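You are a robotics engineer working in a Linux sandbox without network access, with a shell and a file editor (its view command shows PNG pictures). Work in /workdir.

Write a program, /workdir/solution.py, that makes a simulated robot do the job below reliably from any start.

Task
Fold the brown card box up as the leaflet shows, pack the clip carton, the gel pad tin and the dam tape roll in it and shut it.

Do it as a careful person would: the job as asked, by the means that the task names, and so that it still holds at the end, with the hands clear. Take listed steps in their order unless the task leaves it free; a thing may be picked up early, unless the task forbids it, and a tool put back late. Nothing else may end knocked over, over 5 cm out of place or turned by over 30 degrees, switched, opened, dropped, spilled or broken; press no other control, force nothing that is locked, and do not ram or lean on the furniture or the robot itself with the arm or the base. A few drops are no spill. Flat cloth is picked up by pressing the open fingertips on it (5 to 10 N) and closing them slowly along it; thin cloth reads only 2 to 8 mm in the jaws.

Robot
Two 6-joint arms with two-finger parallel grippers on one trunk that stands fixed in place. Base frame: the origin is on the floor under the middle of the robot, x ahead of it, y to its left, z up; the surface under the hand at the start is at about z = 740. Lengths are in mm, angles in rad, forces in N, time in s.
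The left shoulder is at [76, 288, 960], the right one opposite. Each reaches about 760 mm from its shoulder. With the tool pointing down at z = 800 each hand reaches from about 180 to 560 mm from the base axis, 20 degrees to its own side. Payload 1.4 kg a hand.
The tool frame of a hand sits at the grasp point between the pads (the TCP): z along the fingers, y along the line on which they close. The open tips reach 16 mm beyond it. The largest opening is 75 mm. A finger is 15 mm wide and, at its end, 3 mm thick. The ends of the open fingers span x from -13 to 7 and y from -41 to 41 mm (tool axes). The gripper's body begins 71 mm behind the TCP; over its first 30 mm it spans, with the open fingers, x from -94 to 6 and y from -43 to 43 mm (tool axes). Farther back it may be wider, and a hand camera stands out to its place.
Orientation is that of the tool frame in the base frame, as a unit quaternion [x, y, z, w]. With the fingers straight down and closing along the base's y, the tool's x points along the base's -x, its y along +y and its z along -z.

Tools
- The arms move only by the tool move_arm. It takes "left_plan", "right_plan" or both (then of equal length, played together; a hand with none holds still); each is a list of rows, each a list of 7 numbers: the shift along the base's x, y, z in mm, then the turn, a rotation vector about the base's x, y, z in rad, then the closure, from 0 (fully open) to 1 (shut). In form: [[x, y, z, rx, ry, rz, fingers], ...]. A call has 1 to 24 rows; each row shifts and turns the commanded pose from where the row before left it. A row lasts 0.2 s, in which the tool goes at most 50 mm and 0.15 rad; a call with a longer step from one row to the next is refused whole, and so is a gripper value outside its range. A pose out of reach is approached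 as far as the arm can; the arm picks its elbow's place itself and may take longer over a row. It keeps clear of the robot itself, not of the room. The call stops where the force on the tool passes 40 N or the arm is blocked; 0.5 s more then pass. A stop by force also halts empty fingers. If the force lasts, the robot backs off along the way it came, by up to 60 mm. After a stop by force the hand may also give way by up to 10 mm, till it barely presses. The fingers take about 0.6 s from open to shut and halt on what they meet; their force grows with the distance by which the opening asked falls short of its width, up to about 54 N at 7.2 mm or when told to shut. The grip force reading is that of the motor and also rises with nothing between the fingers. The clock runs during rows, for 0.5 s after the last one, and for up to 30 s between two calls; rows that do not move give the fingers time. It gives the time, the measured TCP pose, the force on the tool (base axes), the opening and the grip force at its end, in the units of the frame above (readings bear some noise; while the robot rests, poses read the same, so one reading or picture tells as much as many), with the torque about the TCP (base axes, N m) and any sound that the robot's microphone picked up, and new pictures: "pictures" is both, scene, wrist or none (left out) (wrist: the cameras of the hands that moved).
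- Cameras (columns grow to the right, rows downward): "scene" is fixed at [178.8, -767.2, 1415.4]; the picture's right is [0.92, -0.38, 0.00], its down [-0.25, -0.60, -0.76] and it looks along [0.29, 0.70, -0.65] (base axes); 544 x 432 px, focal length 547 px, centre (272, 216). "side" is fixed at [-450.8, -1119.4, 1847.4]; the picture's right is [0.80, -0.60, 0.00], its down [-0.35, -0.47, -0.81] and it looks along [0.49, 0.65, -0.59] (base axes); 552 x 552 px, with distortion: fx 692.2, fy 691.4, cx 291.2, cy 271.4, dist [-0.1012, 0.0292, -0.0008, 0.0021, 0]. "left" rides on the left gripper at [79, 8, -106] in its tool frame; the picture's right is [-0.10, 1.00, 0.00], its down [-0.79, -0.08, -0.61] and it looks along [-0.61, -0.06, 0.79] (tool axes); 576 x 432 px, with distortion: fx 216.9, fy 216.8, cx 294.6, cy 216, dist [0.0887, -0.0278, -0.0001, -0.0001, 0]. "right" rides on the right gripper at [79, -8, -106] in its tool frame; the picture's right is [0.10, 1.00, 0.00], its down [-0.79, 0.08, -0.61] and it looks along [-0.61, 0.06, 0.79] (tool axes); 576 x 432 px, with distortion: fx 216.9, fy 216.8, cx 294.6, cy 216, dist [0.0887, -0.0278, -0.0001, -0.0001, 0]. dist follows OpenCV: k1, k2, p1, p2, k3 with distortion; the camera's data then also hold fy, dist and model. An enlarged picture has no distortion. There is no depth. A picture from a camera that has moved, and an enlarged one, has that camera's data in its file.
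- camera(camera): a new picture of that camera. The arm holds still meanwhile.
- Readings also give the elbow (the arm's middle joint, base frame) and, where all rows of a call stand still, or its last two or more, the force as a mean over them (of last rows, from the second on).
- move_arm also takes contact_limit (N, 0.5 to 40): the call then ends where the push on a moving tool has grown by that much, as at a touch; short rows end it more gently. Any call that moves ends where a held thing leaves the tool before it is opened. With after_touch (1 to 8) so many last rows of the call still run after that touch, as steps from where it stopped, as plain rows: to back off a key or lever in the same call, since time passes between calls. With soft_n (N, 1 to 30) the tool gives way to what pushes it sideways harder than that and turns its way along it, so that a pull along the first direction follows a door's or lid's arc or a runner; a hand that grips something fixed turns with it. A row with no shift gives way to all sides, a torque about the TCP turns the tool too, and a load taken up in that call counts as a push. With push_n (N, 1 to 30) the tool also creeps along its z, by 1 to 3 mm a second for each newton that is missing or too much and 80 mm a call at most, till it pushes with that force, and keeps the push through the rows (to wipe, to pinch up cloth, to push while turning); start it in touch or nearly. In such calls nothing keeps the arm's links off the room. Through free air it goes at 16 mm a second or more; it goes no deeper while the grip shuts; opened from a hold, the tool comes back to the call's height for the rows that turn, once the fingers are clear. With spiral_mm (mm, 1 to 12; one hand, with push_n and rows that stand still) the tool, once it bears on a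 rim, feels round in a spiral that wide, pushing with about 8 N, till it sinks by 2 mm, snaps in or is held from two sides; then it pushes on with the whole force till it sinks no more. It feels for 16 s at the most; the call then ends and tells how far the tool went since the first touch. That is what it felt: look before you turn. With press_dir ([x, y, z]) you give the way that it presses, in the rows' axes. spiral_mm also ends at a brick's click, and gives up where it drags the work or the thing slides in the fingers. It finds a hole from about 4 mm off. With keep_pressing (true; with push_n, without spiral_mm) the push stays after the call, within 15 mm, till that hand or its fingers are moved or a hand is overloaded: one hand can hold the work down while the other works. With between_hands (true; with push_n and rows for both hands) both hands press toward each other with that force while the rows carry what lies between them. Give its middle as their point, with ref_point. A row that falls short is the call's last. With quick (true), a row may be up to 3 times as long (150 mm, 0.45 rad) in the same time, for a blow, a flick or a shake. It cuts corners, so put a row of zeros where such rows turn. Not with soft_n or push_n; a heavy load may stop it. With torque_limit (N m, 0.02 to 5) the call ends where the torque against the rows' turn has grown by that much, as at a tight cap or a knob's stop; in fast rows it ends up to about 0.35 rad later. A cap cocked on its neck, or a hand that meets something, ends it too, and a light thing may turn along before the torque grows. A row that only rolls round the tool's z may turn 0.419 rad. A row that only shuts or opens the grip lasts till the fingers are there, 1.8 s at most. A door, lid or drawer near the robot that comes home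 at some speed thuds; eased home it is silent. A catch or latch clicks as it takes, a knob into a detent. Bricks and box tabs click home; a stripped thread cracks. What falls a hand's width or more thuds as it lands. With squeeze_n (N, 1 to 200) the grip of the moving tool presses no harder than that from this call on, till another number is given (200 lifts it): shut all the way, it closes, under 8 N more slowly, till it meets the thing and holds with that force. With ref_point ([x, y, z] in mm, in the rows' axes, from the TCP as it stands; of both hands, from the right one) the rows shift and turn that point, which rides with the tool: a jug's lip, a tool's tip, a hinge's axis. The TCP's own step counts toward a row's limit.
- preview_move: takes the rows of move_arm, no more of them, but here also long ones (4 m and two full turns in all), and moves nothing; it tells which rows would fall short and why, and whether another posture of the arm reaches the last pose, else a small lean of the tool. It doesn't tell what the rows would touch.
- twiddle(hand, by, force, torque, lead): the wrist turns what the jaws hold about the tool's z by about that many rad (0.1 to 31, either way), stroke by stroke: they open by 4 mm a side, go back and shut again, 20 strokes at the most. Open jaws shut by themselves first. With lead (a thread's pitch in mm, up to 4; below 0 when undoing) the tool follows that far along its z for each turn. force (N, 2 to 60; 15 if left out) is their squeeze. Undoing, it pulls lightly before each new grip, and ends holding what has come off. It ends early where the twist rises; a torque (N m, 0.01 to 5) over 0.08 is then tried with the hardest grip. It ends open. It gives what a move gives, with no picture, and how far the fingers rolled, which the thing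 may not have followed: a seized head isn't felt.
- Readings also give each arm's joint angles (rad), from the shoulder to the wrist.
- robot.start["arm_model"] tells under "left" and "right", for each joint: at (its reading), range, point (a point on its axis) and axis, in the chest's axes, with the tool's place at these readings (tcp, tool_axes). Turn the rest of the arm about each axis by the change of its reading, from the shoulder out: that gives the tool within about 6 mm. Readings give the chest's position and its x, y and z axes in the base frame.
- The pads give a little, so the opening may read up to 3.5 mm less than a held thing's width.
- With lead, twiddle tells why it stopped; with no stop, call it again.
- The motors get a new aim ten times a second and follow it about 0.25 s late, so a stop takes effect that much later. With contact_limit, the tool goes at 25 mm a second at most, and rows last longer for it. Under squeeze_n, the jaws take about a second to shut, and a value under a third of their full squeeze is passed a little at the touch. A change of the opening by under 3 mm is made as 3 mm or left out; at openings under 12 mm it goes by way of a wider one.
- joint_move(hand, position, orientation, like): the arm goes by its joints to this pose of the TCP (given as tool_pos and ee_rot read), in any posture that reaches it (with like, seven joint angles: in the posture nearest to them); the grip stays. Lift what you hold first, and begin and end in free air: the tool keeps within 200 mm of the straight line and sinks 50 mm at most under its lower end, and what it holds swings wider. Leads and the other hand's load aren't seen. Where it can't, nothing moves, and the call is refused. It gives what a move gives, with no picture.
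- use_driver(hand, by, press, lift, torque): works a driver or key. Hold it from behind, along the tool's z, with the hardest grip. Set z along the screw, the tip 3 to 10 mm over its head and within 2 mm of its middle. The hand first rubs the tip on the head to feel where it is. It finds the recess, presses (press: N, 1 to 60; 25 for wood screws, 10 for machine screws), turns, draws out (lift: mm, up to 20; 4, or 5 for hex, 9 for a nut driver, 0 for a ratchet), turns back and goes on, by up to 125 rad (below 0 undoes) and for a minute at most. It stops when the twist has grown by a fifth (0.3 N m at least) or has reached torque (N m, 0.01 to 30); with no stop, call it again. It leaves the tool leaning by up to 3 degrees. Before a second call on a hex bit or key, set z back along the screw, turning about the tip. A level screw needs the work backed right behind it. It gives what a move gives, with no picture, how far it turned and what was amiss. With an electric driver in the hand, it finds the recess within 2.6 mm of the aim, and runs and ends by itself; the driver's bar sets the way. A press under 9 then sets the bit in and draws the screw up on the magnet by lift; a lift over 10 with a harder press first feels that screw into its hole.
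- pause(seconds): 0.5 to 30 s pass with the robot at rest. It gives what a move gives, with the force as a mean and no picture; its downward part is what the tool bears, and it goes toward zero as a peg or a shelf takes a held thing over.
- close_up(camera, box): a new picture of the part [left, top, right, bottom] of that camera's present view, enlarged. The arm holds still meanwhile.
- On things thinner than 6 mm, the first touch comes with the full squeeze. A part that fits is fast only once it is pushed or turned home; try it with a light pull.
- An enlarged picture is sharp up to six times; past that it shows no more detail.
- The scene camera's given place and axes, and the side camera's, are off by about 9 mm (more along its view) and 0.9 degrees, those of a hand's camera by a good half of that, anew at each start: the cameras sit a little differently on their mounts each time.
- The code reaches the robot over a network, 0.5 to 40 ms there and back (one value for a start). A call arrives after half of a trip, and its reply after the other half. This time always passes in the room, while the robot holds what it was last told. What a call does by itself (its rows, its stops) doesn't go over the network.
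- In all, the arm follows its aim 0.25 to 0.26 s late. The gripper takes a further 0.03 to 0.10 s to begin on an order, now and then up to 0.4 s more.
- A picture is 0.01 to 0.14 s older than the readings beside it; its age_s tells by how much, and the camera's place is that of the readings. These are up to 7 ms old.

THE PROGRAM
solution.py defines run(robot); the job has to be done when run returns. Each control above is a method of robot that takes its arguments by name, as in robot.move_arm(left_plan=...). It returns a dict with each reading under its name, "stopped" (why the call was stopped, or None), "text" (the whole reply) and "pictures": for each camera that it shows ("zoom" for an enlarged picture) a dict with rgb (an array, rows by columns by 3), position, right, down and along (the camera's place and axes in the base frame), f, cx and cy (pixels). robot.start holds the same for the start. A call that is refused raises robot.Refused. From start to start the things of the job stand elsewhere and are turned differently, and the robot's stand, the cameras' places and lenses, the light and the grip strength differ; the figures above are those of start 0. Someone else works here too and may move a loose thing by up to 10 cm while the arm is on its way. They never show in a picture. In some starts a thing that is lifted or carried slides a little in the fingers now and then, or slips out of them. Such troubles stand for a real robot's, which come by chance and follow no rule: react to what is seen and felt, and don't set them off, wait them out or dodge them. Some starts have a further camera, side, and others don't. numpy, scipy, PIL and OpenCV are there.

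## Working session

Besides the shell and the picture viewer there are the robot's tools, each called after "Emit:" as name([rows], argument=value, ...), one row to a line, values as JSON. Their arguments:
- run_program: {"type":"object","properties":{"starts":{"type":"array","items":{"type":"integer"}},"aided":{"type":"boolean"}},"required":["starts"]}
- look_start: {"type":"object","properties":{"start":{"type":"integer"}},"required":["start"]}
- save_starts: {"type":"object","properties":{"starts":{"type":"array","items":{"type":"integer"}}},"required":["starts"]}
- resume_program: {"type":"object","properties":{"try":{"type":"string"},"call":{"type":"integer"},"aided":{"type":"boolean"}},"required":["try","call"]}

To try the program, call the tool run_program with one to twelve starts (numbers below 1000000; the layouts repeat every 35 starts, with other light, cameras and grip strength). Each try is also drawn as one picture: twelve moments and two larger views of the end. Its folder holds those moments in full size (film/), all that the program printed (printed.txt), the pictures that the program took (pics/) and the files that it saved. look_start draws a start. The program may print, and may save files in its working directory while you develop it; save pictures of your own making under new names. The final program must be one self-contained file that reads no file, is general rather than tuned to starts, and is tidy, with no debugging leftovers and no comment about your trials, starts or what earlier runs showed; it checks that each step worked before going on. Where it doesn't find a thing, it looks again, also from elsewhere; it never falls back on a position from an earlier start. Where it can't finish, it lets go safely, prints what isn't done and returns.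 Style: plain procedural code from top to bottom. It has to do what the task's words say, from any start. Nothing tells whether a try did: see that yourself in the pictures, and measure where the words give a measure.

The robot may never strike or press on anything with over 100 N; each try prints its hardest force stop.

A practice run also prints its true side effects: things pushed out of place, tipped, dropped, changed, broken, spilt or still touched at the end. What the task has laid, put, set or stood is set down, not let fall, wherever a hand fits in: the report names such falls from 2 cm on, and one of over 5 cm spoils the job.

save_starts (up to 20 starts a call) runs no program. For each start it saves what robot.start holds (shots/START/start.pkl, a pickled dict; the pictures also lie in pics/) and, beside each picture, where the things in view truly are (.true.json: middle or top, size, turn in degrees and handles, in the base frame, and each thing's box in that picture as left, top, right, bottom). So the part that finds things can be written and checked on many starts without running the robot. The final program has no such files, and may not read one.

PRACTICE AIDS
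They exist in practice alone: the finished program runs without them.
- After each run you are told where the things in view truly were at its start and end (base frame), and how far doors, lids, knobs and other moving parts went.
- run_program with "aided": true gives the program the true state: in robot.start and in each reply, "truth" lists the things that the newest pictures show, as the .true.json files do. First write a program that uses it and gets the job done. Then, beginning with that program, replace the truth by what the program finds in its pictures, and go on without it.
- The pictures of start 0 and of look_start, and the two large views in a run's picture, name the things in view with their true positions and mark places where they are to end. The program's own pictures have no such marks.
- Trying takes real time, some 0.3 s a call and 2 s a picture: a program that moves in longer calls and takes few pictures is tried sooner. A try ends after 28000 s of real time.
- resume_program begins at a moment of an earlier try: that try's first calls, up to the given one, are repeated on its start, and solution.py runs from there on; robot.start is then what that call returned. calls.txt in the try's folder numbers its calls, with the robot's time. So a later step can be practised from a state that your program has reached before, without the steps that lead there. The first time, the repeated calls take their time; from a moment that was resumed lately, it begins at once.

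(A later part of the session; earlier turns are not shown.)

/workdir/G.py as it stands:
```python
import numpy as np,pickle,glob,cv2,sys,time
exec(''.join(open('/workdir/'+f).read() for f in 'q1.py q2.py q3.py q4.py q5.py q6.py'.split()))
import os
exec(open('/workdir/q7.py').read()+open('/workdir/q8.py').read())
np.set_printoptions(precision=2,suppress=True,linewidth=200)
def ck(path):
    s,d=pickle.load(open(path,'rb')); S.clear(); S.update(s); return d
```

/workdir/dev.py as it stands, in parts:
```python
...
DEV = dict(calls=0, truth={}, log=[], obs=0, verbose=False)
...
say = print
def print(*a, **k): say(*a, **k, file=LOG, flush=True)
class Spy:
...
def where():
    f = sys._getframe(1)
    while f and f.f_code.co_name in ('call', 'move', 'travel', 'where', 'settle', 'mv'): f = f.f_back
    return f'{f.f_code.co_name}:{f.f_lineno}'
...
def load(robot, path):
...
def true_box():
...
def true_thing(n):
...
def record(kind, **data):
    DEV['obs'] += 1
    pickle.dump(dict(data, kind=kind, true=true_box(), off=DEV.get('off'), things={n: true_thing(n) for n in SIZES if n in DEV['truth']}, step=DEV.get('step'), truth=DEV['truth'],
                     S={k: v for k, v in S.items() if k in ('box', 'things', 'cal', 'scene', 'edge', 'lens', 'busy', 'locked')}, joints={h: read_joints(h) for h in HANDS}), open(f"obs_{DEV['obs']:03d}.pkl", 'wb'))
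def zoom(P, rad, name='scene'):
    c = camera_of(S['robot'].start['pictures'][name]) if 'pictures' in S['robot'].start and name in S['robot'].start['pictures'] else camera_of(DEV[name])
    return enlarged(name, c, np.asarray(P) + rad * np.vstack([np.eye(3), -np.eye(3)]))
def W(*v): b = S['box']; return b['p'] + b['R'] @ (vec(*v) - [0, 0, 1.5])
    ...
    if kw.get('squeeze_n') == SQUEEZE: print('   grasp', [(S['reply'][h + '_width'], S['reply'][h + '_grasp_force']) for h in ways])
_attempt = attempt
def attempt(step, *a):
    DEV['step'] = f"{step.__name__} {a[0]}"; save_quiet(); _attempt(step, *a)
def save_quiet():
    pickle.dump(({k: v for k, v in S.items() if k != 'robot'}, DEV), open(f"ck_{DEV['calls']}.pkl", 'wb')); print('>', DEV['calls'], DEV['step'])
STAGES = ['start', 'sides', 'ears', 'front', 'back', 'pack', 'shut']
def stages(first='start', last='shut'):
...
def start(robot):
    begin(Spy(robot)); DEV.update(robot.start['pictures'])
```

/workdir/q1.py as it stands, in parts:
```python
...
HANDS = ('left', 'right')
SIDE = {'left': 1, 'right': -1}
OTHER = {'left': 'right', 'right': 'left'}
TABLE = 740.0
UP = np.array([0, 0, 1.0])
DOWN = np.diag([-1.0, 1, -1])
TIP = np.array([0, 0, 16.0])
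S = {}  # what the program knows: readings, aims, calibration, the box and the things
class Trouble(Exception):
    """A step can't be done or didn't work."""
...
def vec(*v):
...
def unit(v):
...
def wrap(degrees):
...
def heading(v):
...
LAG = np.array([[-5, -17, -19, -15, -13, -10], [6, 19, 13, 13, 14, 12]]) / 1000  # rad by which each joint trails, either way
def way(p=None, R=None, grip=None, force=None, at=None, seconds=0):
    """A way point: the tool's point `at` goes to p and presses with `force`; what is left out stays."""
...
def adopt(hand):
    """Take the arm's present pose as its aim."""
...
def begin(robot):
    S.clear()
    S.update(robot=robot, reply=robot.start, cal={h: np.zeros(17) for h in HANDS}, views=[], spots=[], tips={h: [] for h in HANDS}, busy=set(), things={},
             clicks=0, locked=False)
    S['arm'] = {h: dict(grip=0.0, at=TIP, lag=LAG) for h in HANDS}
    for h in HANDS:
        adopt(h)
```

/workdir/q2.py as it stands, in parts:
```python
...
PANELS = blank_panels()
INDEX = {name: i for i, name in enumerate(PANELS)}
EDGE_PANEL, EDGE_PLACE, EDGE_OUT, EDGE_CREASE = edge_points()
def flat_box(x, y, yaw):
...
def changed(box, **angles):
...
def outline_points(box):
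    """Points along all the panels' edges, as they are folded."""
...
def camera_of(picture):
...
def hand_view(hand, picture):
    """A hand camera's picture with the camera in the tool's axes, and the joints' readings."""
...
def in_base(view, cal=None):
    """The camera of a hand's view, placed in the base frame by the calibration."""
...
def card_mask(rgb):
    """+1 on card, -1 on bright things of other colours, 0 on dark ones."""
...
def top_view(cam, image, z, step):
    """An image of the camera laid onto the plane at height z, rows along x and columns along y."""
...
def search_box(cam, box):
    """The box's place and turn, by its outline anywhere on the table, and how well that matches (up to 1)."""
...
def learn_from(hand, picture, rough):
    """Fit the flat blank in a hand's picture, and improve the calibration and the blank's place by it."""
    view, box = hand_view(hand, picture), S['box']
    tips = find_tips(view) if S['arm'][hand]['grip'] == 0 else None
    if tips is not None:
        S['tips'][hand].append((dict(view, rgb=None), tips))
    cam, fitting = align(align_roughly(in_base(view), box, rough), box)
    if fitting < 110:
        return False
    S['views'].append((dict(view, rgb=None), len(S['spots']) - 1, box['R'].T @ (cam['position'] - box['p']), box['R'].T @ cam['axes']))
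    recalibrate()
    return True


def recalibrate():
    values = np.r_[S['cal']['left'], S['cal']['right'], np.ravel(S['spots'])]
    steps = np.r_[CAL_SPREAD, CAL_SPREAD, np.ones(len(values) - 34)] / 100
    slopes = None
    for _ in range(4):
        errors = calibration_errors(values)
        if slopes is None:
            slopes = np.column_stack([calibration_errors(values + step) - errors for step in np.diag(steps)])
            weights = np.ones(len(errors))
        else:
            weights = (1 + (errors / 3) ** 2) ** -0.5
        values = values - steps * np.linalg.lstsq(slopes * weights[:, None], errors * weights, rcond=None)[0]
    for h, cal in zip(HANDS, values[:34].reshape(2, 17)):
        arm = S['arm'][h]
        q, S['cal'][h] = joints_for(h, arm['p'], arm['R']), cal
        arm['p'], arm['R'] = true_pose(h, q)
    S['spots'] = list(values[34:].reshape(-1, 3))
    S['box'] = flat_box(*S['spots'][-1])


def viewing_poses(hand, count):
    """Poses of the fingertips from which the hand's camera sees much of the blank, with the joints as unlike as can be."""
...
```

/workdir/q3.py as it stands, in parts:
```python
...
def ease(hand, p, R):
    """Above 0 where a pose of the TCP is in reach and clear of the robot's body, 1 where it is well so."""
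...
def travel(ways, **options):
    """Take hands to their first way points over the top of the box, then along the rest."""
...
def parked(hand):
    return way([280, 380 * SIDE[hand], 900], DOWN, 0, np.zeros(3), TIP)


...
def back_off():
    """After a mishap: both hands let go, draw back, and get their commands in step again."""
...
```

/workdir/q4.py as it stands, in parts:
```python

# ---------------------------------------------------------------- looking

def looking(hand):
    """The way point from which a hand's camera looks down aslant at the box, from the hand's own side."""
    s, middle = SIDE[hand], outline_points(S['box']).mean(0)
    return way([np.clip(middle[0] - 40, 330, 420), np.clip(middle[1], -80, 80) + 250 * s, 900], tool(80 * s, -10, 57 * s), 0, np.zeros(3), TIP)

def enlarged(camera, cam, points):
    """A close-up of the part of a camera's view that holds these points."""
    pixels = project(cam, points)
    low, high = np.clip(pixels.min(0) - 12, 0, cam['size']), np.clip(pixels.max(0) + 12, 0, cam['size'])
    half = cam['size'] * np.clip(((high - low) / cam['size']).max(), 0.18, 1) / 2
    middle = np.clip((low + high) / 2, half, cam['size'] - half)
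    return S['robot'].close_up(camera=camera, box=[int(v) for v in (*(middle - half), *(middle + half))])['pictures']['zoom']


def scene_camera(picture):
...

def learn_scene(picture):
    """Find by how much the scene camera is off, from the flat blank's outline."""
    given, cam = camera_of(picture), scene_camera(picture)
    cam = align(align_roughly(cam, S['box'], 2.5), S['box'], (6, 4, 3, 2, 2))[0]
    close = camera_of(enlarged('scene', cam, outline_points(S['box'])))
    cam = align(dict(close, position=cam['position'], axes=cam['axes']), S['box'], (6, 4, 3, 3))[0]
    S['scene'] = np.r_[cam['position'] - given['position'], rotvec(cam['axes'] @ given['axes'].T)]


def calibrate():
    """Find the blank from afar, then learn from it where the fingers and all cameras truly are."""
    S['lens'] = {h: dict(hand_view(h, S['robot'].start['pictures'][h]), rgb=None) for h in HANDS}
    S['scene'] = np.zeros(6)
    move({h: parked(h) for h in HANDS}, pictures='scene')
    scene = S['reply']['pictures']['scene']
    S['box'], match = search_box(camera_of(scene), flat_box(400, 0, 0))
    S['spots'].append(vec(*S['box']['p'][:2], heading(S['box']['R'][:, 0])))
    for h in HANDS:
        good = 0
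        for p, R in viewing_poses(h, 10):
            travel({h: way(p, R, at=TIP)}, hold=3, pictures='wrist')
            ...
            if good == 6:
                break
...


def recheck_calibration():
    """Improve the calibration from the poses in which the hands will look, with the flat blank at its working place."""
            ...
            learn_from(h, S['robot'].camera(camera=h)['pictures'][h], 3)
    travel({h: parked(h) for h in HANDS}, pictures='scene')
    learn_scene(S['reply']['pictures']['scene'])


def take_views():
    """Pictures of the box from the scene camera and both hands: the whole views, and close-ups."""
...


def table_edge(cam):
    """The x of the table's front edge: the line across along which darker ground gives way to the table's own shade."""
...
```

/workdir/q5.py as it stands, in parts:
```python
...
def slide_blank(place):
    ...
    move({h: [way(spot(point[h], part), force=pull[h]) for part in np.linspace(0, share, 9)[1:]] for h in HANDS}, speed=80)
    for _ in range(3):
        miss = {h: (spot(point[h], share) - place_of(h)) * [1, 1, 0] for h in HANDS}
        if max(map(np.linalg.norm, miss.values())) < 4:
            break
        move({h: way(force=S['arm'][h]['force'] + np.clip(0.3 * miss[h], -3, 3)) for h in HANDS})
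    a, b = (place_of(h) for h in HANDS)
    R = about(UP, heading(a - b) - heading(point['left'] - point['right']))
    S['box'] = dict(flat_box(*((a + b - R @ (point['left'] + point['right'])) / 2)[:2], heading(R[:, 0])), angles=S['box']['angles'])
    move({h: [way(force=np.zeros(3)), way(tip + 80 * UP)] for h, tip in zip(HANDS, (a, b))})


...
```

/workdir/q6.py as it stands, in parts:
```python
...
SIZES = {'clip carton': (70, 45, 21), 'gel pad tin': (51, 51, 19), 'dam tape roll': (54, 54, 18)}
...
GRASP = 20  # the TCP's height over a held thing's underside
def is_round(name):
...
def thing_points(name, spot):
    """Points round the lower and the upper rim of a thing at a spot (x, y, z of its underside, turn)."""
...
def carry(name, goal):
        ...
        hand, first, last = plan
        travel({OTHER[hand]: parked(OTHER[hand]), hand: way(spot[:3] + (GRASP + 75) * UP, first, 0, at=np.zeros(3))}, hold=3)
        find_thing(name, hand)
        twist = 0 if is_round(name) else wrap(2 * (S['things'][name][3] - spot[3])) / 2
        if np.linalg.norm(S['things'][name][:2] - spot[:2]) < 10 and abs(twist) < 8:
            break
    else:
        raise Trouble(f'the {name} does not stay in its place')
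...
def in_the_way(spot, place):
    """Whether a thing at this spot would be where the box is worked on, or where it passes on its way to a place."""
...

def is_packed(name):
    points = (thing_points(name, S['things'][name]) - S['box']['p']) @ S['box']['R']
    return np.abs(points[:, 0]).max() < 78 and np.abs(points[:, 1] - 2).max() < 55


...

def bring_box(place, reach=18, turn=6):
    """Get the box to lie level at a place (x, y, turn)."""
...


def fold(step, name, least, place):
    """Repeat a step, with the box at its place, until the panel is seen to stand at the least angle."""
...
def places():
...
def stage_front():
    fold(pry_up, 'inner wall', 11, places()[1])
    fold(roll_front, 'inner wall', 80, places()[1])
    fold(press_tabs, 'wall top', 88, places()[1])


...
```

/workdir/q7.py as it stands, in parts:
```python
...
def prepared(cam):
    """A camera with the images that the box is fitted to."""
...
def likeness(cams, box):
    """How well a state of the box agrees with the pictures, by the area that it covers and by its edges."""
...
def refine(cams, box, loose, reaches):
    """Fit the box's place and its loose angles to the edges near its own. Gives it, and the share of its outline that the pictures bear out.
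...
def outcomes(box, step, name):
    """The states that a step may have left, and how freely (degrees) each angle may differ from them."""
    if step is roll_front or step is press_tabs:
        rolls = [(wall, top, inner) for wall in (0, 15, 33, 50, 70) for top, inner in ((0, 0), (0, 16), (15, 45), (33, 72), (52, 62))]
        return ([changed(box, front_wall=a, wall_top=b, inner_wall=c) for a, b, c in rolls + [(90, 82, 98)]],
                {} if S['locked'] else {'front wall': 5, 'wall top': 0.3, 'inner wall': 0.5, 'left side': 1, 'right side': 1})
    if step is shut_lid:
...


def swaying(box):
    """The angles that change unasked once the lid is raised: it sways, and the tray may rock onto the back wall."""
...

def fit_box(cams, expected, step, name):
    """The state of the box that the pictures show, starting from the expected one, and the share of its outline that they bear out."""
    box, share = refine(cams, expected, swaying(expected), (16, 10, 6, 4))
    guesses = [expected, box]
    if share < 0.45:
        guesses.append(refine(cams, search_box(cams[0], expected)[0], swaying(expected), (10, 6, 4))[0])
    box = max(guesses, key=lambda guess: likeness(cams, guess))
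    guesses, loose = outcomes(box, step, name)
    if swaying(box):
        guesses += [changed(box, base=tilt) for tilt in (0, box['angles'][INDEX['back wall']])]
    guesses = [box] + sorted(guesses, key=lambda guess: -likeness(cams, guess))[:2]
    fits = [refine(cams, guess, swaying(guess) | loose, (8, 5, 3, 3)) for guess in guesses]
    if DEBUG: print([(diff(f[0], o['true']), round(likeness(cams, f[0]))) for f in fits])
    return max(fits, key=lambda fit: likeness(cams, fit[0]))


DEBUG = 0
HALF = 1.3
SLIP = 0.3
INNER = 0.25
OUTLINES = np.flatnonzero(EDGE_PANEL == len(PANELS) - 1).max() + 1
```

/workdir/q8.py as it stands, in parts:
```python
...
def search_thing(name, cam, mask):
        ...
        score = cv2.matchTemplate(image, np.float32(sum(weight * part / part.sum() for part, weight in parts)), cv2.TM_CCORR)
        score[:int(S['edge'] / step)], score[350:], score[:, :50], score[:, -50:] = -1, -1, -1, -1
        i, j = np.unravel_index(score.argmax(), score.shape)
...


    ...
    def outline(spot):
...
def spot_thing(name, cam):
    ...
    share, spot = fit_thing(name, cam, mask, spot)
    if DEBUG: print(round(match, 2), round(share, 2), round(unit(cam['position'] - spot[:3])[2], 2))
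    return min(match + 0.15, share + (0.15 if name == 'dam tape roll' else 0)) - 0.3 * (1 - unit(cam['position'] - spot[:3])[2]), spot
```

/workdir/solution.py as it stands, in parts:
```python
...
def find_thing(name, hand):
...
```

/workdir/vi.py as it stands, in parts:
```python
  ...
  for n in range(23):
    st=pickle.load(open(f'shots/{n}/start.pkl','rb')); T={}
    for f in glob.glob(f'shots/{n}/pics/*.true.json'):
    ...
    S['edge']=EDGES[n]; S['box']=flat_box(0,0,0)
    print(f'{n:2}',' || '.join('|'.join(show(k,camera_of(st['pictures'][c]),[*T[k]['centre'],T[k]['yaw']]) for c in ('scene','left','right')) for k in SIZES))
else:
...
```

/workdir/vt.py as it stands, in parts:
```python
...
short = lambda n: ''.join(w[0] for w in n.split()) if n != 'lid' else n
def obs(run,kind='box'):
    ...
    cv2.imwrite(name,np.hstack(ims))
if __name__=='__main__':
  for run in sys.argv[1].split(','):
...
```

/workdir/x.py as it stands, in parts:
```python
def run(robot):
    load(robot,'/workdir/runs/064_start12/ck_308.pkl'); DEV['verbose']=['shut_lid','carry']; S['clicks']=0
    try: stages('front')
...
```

View /workdir/pics/s.png

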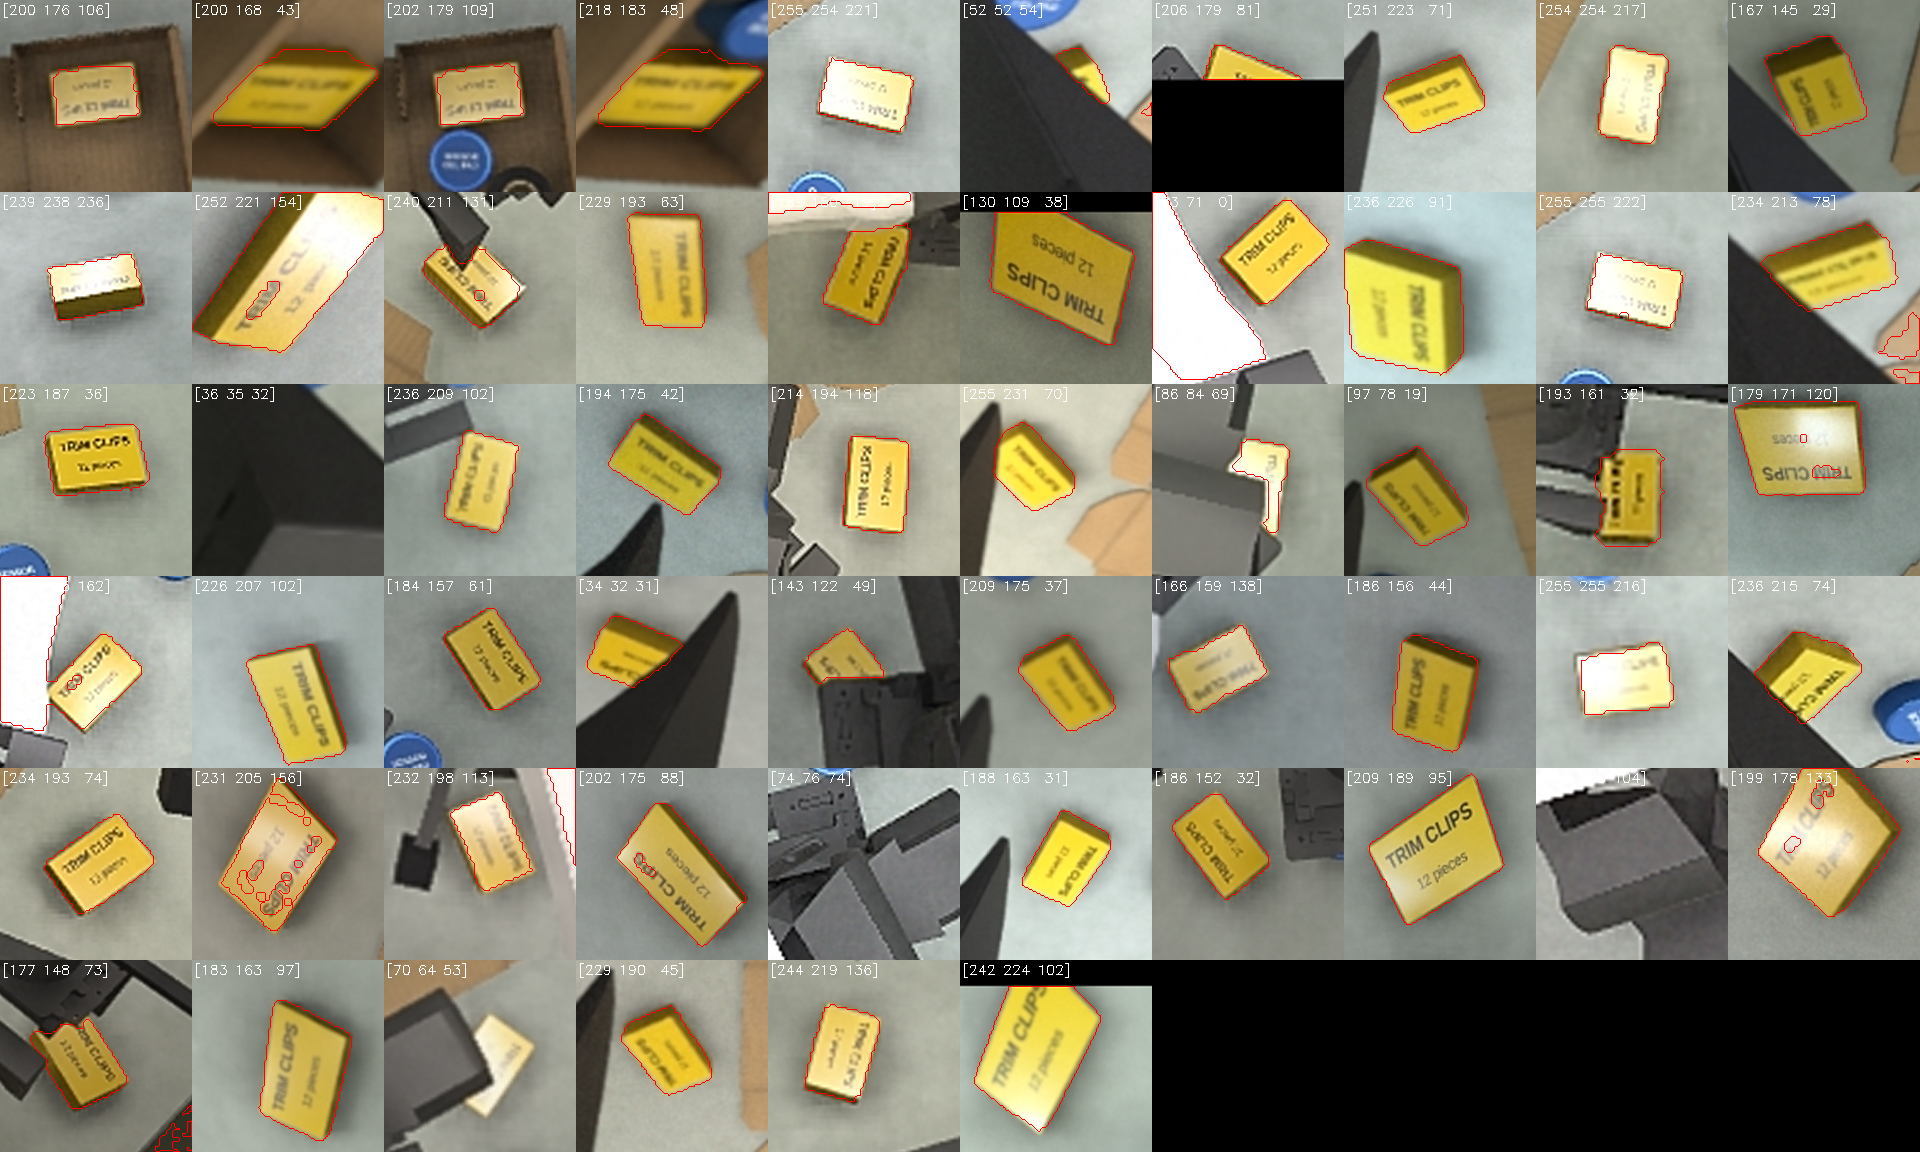

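```bash
cd /workdir && cat > /tmp/a.py <<'E'
exec(open('vt.py').read().split("if __name__")[0])
rows=[]
for run in ('064_start8','063_start4','064_start12'):
    o=next(obs(run,'things')); r=[]
    for c in o['wide']:
        im,seen=top_view(c,c['rgb'],TABLE,2); im=(im*seen[...,None])[:280,50:650][::-1,::-1,::-1].copy()
        for x in range(100,400,100): cv2.line(im,(0,280-x//2),(20,280-x//2),(0,0,255))
        r.append(im)
    rows.append(np.hstack(r)); print(table_edge(o['wide'][0]))
cv2.imwrite('pics/s.png',np.vstack(rows))
t=[]
for n in range(23):
    st=pickle.load(open(f'shots/{n}/start.pkl','rb')); c=camera_of(st['pictures']['scene'])
    im,seen=top_view(c,c['rgb'],TABLE,3); im=(im*seen[...,None])[20:190,33:433][::-1,::-1,::-1].copy(); e=table_edge(c)
    cv2.line(im,(0,190-e//3),(30,190-e//3),(0,0,255)); cv2.line(im,(370,190-e//3),(400,190-e//3),(0,0,255)); cv2.putText(im,f'{n} {e}',(2,14),0,.5,(0,255,255)); t.append(im)
t+=[t[0]*0]*(-len(t)%4)
cv2.imwrite('pics/s1.png',np.vstack([np.hstack(t[i:i+4]) for i in range(0,len(t),4)]))
E
python /tmp/a.py
```

```text
220
320
176
```

View /workdir/pics/s.png

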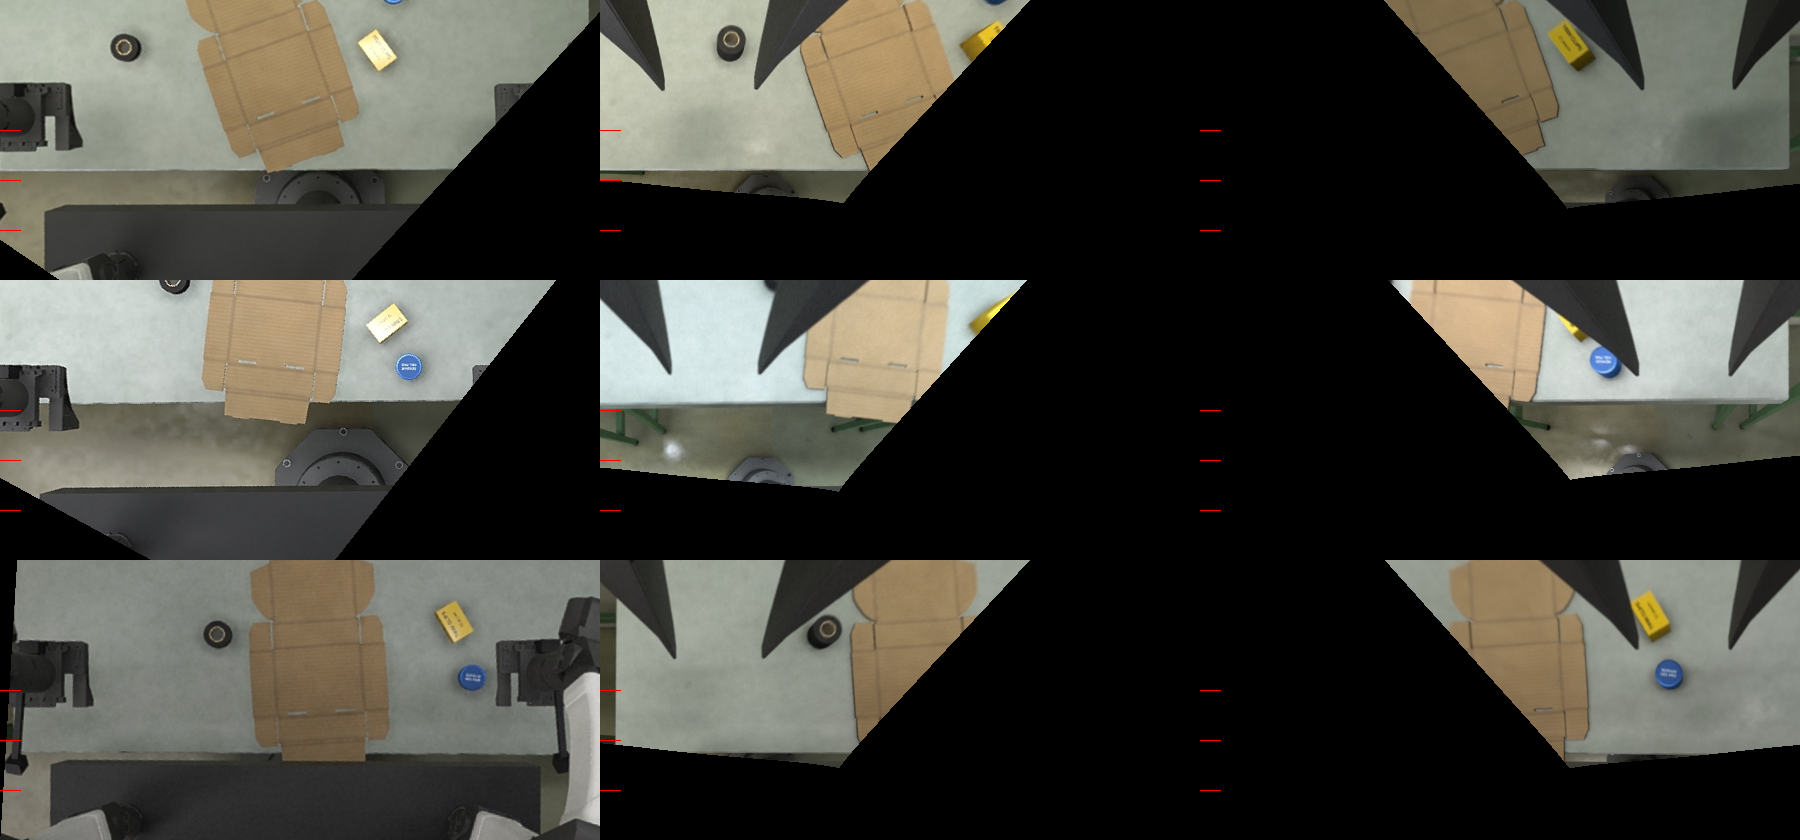

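View /workdir/pics/s1.png

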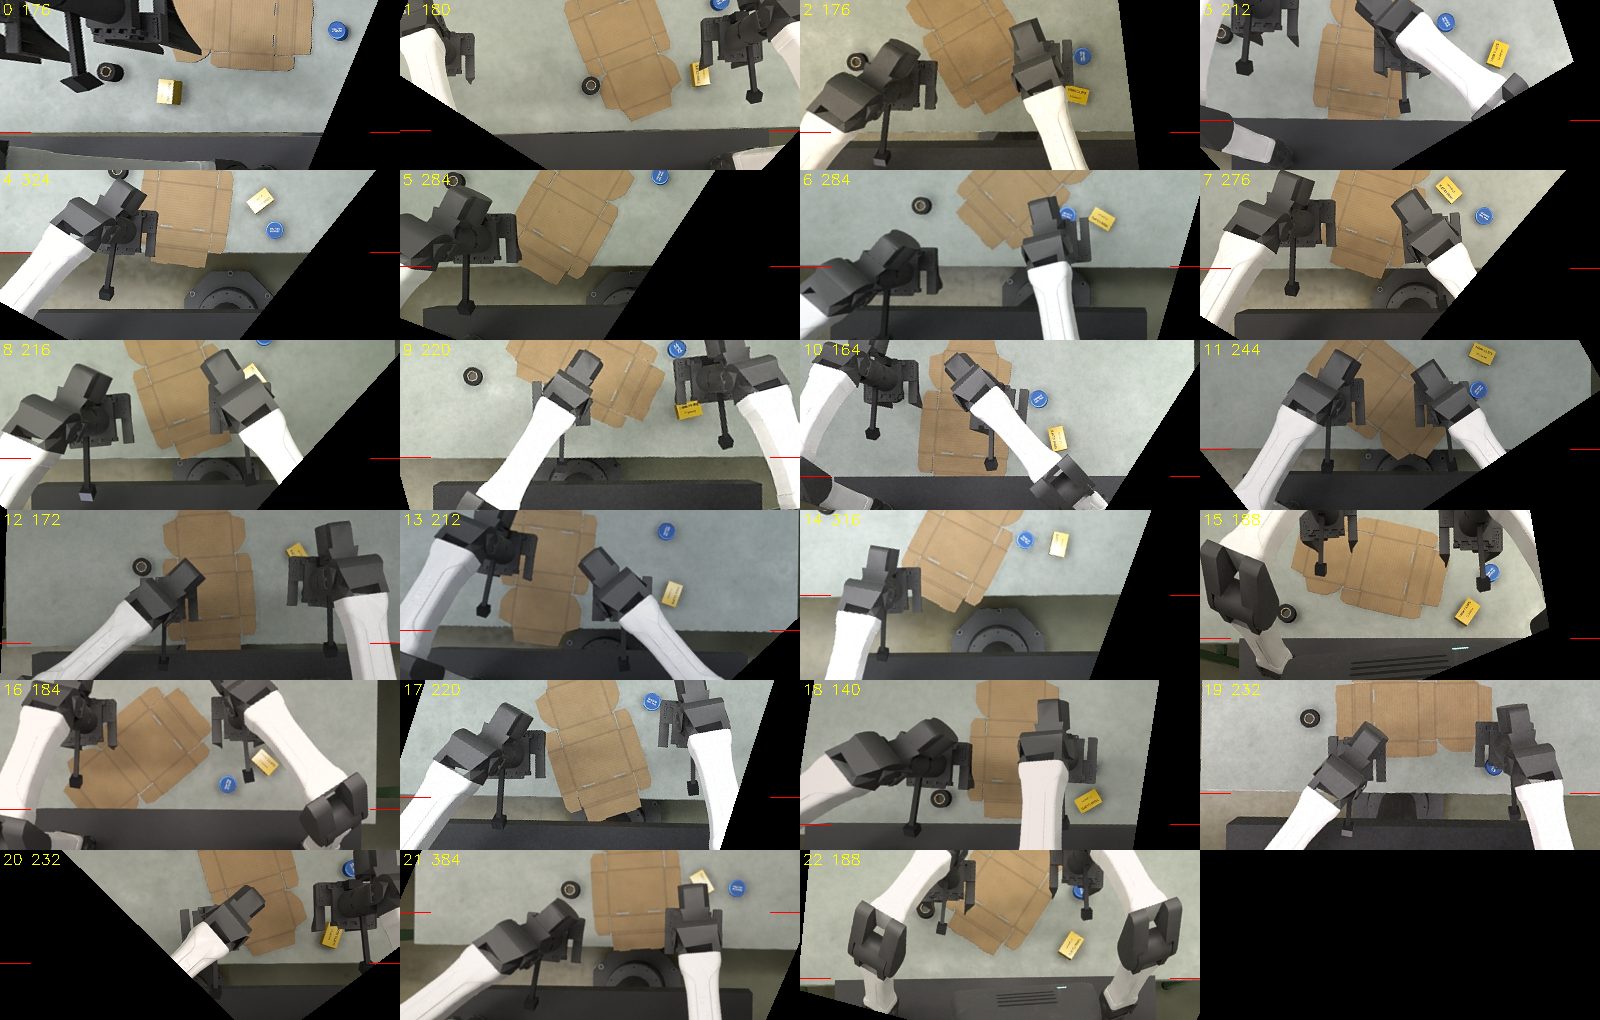

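```bash
cd /workdir && python - <<'E'
import re
# ---- q4
s=open('q4.py').read()
a=s.index('def calibrate():'); b=s.index('def recheck_calibration')
s=s[:a]+'''def look(ways, pictures):
    """Take the hands to their way points. Gives the cameras with their pictures, the scene's first."""
    travel(ways, hold=3, pictures=pictures)
    pictures = S['reply']['pictures']
    return [scene_camera(pictures[n]) if n == 'scene' else in_base(hand_view(n, pictures[n])) for n in ('scene', *HANDS) if n in pictures]


def look_from(post):
    return look({h: way(np.multiply(post, [1, SIDE[h], 1]), DOWN, 0, np.zeros(3), TIP) for h in HANDS}, 'both')


def find_blank():
    """Find the flat blank from afar, from one post after the other until it shows."""
    for post in POSTS:
        S['cams'] = look_from(post)
        for cam in S['cams']:
            box, match = search_box(cam, flat_box(400, 0, 0))
            if match > 0.5:
                return box
    raise Trouble('the flat box is not to be seen')


def calibrate():
    """Learn from the flat blank where the fingers and all cameras truly are. It has to lie still meanwhile."""
    box = find_blank()
    for _ in range(3):
        S.update(box=box, views=[], spots=[vec(*box['p'][:2], heading(box['R'][:, 0]))], cal={h: np.zeros(17) for h in HANDS})
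        good = dict.fromkeys(HANDS, 0)
        for h in HANDS:
            adopt(h)
        for h in HANDS:
            for p, R in viewing_poses(h, 10):
                travel({h: way(p, R, at=TIP)}, hold=3, pictures='wrist')
                good[h] += learn_from(h, S['reply']['pictures'][h], 10 if good[h] < 2 else 4)
                if good[h] == 6:
                    break
            travel({h: parked(h)})
        before, box = box, find_blank()
        if min(good.values()) >= 3 and np.linalg.norm(outline_points(box) - outline_points(before), axis=1).max() < 25:
            learn_scene()
            S['cams'][0] = scene_camera(S['reply']['pictures']['scene'])
            S['edge'] = table_edge(S['cams'])
            return
    raise Trouble('the hands could not be calibrated on the flat box')


'''+s[b:]
s=s.replace('''    travel({h: parked(h) for h in HANDS}, pictures='scene')
    learn_scene(S['reply']['pictures']['scene'])
''','''    travel({h: parked(h) for h in HANDS}, pictures='scene')
    learn_scene()
''')
s=s.replace('''def learn_scene(picture):
    """Find by how much the scene camera is off, from the flat blank's outline."""
    given, cam = camera_of(picture), scene_camera(picture)
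''','''def learn_scene():
    """Find by how much the scene camera is off, from the flat blank's outline in its latest picture."""
    given, cam = (read(S['reply']['pictures']['scene']) for read in (camera_of, scene_camera))
''')
s=s.replace("camera_of(enlarged('scene', cam, outline_points(S['box'])))","camera_of(enlarged(cam, outline_points(S['box'])))")
s=s.replace('''def enlarged(camera, cam, points):
    """A close-up of the part of a camera's view that holds these points."""''','''def enlarged(cam, points):
    """A close-up of the part of the scene camera's view that holds these points."""''').replace("close_up(camera=camera,","close_up(camera='scene',")
a=s.index('def take_views():')
s=s[:a]+'''def table_edge(cams):
    """The x of the table's front edge: the line across along which darker ground gives way to the table's own shade."""
    step, middle, votes = 4, np.s_[:, 65:285], 0
    for cam in cams:
        light, seen = (part[middle] for part in top_view(cam, np.log(cam['rgb'].mean(2, dtype=np.float32) + 5), TABLE, step))
        bare = seen & (cv2.erode(top_view(cam, card_mask(cam['rgb']), TABLE, step)[0][middle] * -1, np.ones((3, 3))) > 0.9)
        table = bare & (np.abs(light - np.median(light[85:140][bare[85:140]])) < 0.25)
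        votes += ((light[3:93] - light[:90] > 0.12) & table[3:93] & table[9:99] & ~table[:90] & seen[:90]).sum(1)
    return (np.convolve(votes, np.ones(3), 'same').argmax() + 2) * step
'''
s=s.replace('''# ---------------------------------------------------------------- looking
''','''# ---------------------------------------------------------------- looking

POSTS = (280, 380, 900), (400, 280, 950), (370, 130, 950), (380, 490, 950)  # for the left fingertips; the right ones stand opposite

''')
open('q4.py','w').write(s)
# ---- q1
s=open('q1.py').read()
s=s.replace('''    S.update(robot=robot, reply=robot.start, cal={h: np.zeros(17) for h in HANDS}, views=[], spots=[], tips={h: [] for h in HANDS}, busy=set(), things={},
             clicks=0, locked=False)
    S['arm'] = {h: dict(grip=0.0, at=TIP, lag=LAG) for h in HANDS}
''','''    S.update(robot=robot, reply=robot.start, cal={h: np.zeros(17) for h in HANDS}, scene=np.zeros(6), tips={h: [] for h in HANDS},
             box=flat_box(400, 0, 0), things={}, busy=set(), clicks=0, locked=False)
    S['arm'] = {h: dict(grip=0.0, at=TIP, lag=LAG) for h in HANDS}
    S['lens'] = {h: hand_view(h, robot.start['pictures'][h]) for h in HANDS} | dict(scene=robot.start['pictures']['scene'])
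''')
open('q1.py','w').write(s)
s=open('q3.py').read()
s=s.replace("way([280, 380 * SIDE[hand], 900], DOWN, 0, np.zeros(3), TIP)","way(np.multiply(POSTS[0], [1, SIDE[hand], 1]), DOWN, 0, np.zeros(3), TIP)")
open('q3.py','w').write(s)
# ---- q7
s=open('q7.py').read()
s=s.replace("    if step is roll_front or step is press_tabs:","    if step in (roll_front, press_tabs) and not S['locked']:").replace("{} if S['locked'] else ","")
a=s.index('def fit_box(')
s=s[:a]+'''def fit_box(cams, expected, step, name):
    """The state of the box that the pictures show, starting from the expected one, and the share of its outline that they bear out."""
    cams = [prepared(cam) for cam in cams]
    box = max(expected, refine(cams, expected, swaying(expected), (16, 10, 6, 4))[0], key=lambda guess: likeness(cams, guess))
    guesses, loose = outcomes(box, step, name)
    if swaying(box):
        guesses += [changed(box, base=tilt) for tilt in (0, box['angles'][INDEX['back wall']])]
    guesses = [box] + sorted(guesses, key=lambda guess: -likeness(cams, guess))[:2]
    fits = [refine(cams, guess, swaying(guess) | loose, (8, 5, 3, 3)) for guess in guesses]
    return max(fits, key=lambda fit: likeness(cams, fit[0]))


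def observe(step, name):
    """Look at the box after a step. Where it isn't as expected, search the table for it, also from elsewhere."""
    for post in (None, *POSTS[:2]):
        hands = look({h: looking(h) for h in HANDS if h not in S['busy']}, 'wrist')
        S['cams'] = [scene_camera(enlarged(scene_camera(S['lens']['scene']), outline_points(S['box']))), *hands]
        box, share = fit_box(S['cams'], S['box'], step, name)
        if share > 0.45:
            S['box'] = box
            return
        if S['busy']:
            back_off()
        S['box'] = search_box(look_from(post or POSTS[0])[0], box)[0]
    raise Trouble('the box is not to be made out')


HALF = 1.3
SLIP = 0.3
INNER = 0.25
OUTLINES = np.flatnonzero(EDGE_PANEL == len(PANELS) - 1).max() + 1
'''
s=s.replace("    for post in (None, *POSTS[:2]):","    for post in POSTS[:3]:").replace("look_from(post or POSTS[0])","look_from(post)")
open('q7.py','w').write(s)
# ---- q8
s=open('q8.py').read()
s=s.replace("    if DEBUG: print(round(match, 2), round(share, 2), round(unit(cam['position'] - spot[:3])[2], 2))\n","")
s=s.replace("score[:, :50], score[:, -50:]","score[:, :65], score[:, -65:]")
s+='''

def find_things(*names):
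    """Find things in the latest pictures. For those that don't show well, look again from one post after the other."""
    best = dict.fromkeys(names, (0, None))
    for post in (None, *POSTS):
        if post:
            S['cams'] = look_from(post)
        for name in names:
            if best[name][0] < SURE:
                best[name] = max(best[name], *(spot_thing(name, cam) for cam in S['cams']), key=lambda option: option[0])
        if all(match >= SURE for match, _ in best.values()):
            break
    for name, (match, spot) in best.items():
        if match < 0.5:
            raise Trouble(f'the {name} is not to be seen')
        S['things'][name] = spot


SURE = 0.72
'''
open('q8.py','w').write(s)
# ---- q6
s=open('q6.py').read()
s=s.replace('''        travel({OTHER[hand]: parked(OTHER[hand]), hand: way(spot[:3] + (GRASP + 75) * UP, first, 0, at=np.zeros(3))}, hold=3)
        find_thing(name, hand)
        twist = 0 if is_round(name) else wrap(2 * (S['things'][name][3] - spot[3])) / 2
        if np.linalg.norm(S['things'][name][:2] - spot[:2]) < 10 and abs(twist) < 8:
            break
''','''        hands = look({OTHER[hand]: parked(OTHER[hand]), hand: way(spot[:3] + (GRASP + 75) * UP, first, 0, at=np.zeros(3))}, 'wrist')
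        match, S['things'][name] = spot_thing(name, hands[HANDS.index(hand)])
        if match < 0.5:
            S['things'][name] = spot
            raise Trouble(f'the {name} is not where it was')
        twist = 0 if is_round(name) else wrap(2 * (S['things'][name][3] - spot[3])) / 2
        if np.linalg.norm(S['things'][name][:2] - spot[:2]) < 12 and abs(twist) < 8:
            break
''')
s=s.replace('''def is_packed(name):
    points = (thing_points(name, S['things'][name]) - S['box']['p']) @ S['box']['R']
    return np.abs(points[:, 0]).max() < 78 and np.abs(points[:, 1] - 2).max() < 55
''','''def is_packed(name, spare):
    """Whether a thing lies in the box, clear of where the wings and the flap go in, give or take `spare`."""
    points = (thing_points(name, S['things'][name]) - S['box']['p']) @ S['box']['R']
    return np.abs(points[:, 0]).max() < 80 + spare and -57 - spare < points[:, 1].min() and points[:, 1].max() < 66 + spare
''')
a=s.index('def attempt(')
s=s[:a]+'''def safely(step, *arguments):
    """Do a step, and draw back if it goes wrong. Tells whether it ran to its end."""
    try:
        step(*arguments)
    except (Trouble, S['robot'].Refused) as trouble:
        print(f'Drawing back: {trouble}')
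        back_off()
        return False
    return True


def attempt(step, *arguments):
    """Try a step, then look at the box."""
    safely(step, *arguments)
    if not safely(observe, step, arguments[0]):
        observe(step, arguments[0])


def clear_table(place):
    find_things(*SIZES)
    for name in SIZES:
        for _ in range(5):
            if not in_the_way(S['things'][name], place):
                break
            safely(set_aside, name, place)
            S['cams'] = look_from(POSTS[0])
            find_things(*SIZES)
        else:
            raise Trouble(f'the {name} is in the way')
    observe(set_aside, None)


'''+s[s.index('def bring_box('):]
s=s.replace("    calibrate()\n    find_things()\n","    calibrate()\n")
s=s.replace('''    fold(roll_front, 'inner wall', 80, places()[1])
    fold(press_tabs, 'wall top', 88, places()[1])
''','''    for _ in range(3):
        fold(roll_front, 'front wall', 80, places()[1])
        bring_box(places()[1])
        attempt(press_tabs, 'wall top')
        if S['locked']:
            return
    raise Trouble('the tabs of the front wall have not clicked')
''')
s=s.replace('''        for _ in range(4):
            bring_box(places()[2])
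            find_things()
            if is_packed(name):
                break
''','''        for tries in range(6):
            bring_box(places()[2])
            find_things(name)
            if is_packed(name, 6 * max(tries - 1, 0)):
                break
''')
open('q6.py','w').write(s)
E
cat > aid.py <<'E'
# ---- compare vision with the truth
def has_truth(): return 'base' in DEV['truth']
def set_off():
    if has_truth(): DEV['off'] = S['box']['p'] - true_box()['p']; print('off', DEV['off'], round(wrap(heading(S['box']['R'][:, 0]) - heading(true_box()['R'][:, 0])), 2), end=' ')
    print('scene', S['scene'][:3], np.degrees(S['scene'][3:]), 'views', len(S['views']))
_calibrate, _recheck, _fit_box, _find_things, _spot_thing = calibrate, recheck_calibration, fit_box, find_things, spot_thing
def calibrate(): _calibrate(); set_off(); print('edge', S['edge'], 'box', S['spots'])
def recheck_calibration(): _recheck(); set_off()
def fit_box(cams, expected, step, name):
    b, share = _fit_box(cams, expected, step, name); record('box', cams=cams, expected=expected, fitted=b, share=share, stepname=step.__name__, name=name)
    old = DEV.get('angles', np.zeros(15)); DEV['angles'] = b['angles']
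    line = f"  seen #{DEV['obs']} {share:.2f} {b['p'][0]:.0f} {b['p'][1]:.0f} {heading(b['R'][:, 0]):.1f} " + ' '.join(f"{short(n)}={b['angles'][i]:.0f}" for n, i in INDEX.items() if abs(b['angles'][i] - old[i]) > 2)
    if has_truth():
        t = true_box(); d = b['p'] - t['p'] - DEV['off']; e = b['angles'] - t['angles']
        line += f" | err {d[0]:.1f} {d[1]:.1f} {wrap(heading(b['R'][:, 0]) - heading(t['R'][:, 0])):.1f} " + ' '.join(f"{short(n)}:{b['angles'][i]:.0f}({t['angles'][i]:.0f})" for n, i in INDEX.items() if abs(e[i]) > 4 and (i not in (2, 3) or b['angles'][1] < 80))
    print(line); return b, share
def thing_line(n, spot):
    if not has_truth() or n not in DEV['truth']: return f'{n.split()[-1]} {spot}'
    d = spot - true_thing(n) - [*DEV['off'], 0]
    return f"{n.split()[-1]} {spot} err {d[0]:.0f} {d[1]:.0f} {0 if is_round(n) else wrap(2 * d[3]) / 2:.0f}" + (f" TILT {DEV['truth'][n]['tilt']}" if DEV['truth'][n].get('tilt', 0) > 4 else '')
def find_things(*names):
    c = DEV['calls']
    try: _find_things(*names)
    finally: record('things', cams=S['cams'])
    print(f"  found #{DEV['obs']} +{DEV['calls'] - c}", '; '.join(thing_line(n, S['things'][n]) for n in names))
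def spot_thing(name, cam):
    m, spot = _spot_thing(name, cam)
    if sys._getframe(1).f_code.co_name == 'carry': record('thing', cams=[cam], name=name); print(f"  hover #{DEV['obs']} {m:.2f}", thing_line(name, spot))
    return m, spot
E
python - <<'E'
s=open('/workdir/dev.py').read()
s=s.replace("true=true_box(), off=","true=true_box() if has_truth() else None, off=")
s=s.replace("""    c = camera_of(S['robot'].start['pictures'][name]) if 'pictures' in S['robot'].start and name in S['robot'].start['pictures'] else camera_of(DEV[name])
    return enlarged(name, c, np.asarray(P) + rad * np.vstack([np.eye(3), -np.eye(3)]))""","""    return enlarged(camera_of(S['lens']['scene']), np.asarray(P) + rad * np.vstack([np.eye(3), -np.eye(3)]))""")
s=s.replace("""_attempt = attempt
def attempt(step, *a):
    DEV['step'] = f"{step.__name__} {a[0]}"; save_quiet(); _attempt(step, *a)""","""_safely = safely
def safely(step, *a):
    if step is not observe: DEV['step'] = f"{step.__name__} {a[0]}"; save_quiet()
    return _safely(step, *a)""")
s=s.replace("begin(Spy(robot)); DEV.update(robot.start['pictures'])","begin(Spy(robot))")
s=s.replace("k in ('box', 'things', 'cal', 'scene', 'edge', 'lens', 'busy', 'locked')","k in ('box', 'things', 'cal', 'scene', 'edge', 'busy', 'locked')")
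s=s.replace("print('>', DEV['calls'], DEV['step'])","print('>', DEV['calls'], DEV['step'], 't', round(S['reply']['clock']))")
s=s.replace("('call', 'move', 'travel', 'where', 'settle', 'mv')","('call', 'move', 'travel', 'where', 'settle', 'mv', 'look')")
open('/workdir/dev.py','w').write(s)
E
cat > x.py <<'E'
def run(robot):
    start(robot)
    try: stages()
    except (Trouble, robot.Refused) as e: print('GAVE UP', e); say('GAVE UP', e)
E
cat > b.sh <<'E'
#!/bin/bash
cd /workdir; ./mk.sh q1.py q2.py q3.py q4.py q7.py q5.py q8.py q6.py dev.py aid.py x.py; python -m pyflakes solution.py 2>/dev/null | grep -v redefinition; python -c "import solution"
E
chmod +x b.sh; ./b.sh; du -sh runs; df -h /workdir | tail -1
cat > /tmp/a.py <<'E'
exec(open('vt.py').read().split("if __name__")[0])
S['cal']={h:np.zeros(17) for h in HANDS}
print([[round(ease(h,np.multiply(p,[1,SIDE[h],1])-DOWN@TIP,DOWN),2) for h in HANDS] for p in POSTS])
for run in ('064_start8','063_start4','064_start12'):
    o=next(obs(run,'things')); t=time.time(); print(table_edge(o['wide']),[round(search_box(c,flat_box(400,0,0))[1],2) for c in o['wide']],time.time()-t)
r=[]
for n in range(23):
    st=pickle.load(open(f'shots/{n}/start.pkl','rb')); r.append(round(search_box(camera_of(st['pictures']['scene']),flat_box(400,0,0))[1],2))
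print(r)
E
python /tmp/a.py
```

```text
1.9G	runs
/dev/vda        252G  3.4G   78G   5% /
[[np.float64(0.57), np.float64(0.57)], [np.float64(0.59), np.float64(0.59)], [np.float64(0.53), np.float64(0.53)], [np.float64(0.39), np.float64(0.39)]]
224 [np.float32(0.93), np.float32(0.61), np.float32(0.64)] 4.866525650024414
320 [np.float32(0.89), np.float32(0.57), np.float32(0.42)] 4.922968149185181
176 [np.float32(0.88), np.float32(0.51), np.float32(0.62)] 5.1074724197387695
[np.float32(0.85), np.float32(0.88), np.float32(0.83), np.float32(0.56), np.float32(0.82), np.float32(0.89), np.float32(0.82), np.float32(0.76), np.float32(0.72), np.float32(0.74), np.float32(0.42), np.float32(0.53), np.float32(0.71), np.float32(0.74), np.float32(0.83), np.float32(0.79), np.float32(0.82), np.float32(0.91), np.float32(0.5), np.float32(0.83), np.float32(0.76), np.float32(0.85), np.float32(0.77)]
```

```bash
cd /workdir && python - <<'E'
s=open('q4.py').read()
s=s.replace(", cal={h: np.zeros(17) for h in HANDS})\n        good = dict.fromkeys(HANDS, 0)\n        for h in HANDS:\n            adopt(h)\n",")\n        good = dict.fromkeys(HANDS, 0)\n").replace("if match > 0.5:\n                return box","if match > 0.65:\n                return box")
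open('q4.py','w').write(s)
s=open('q6.py').read()
s=s.replace('''        hands = look({OTHER[hand]: parked(OTHER[hand]), hand: way(spot[:3] + (GRASP + 75) * UP, first, 0, at=np.zeros(3))}, 'wrist')
        match, S['things'][name] = spot_thing(name, hands[HANDS.index(hand)])
''','''        travel({OTHER[hand]: parked(OTHER[hand]), hand: way(spot[:3] + (GRASP + 75) * UP, first, 0, at=np.zeros(3))}, hold=3)
        match, S['things'][name] = spot_thing(name, in_base(hand_view(hand, S['robot'].camera(camera=hand)['pictures'][hand])))
''')
open('q6.py','w').write(s)
E
./b.sh
```

```text
(no output)
```

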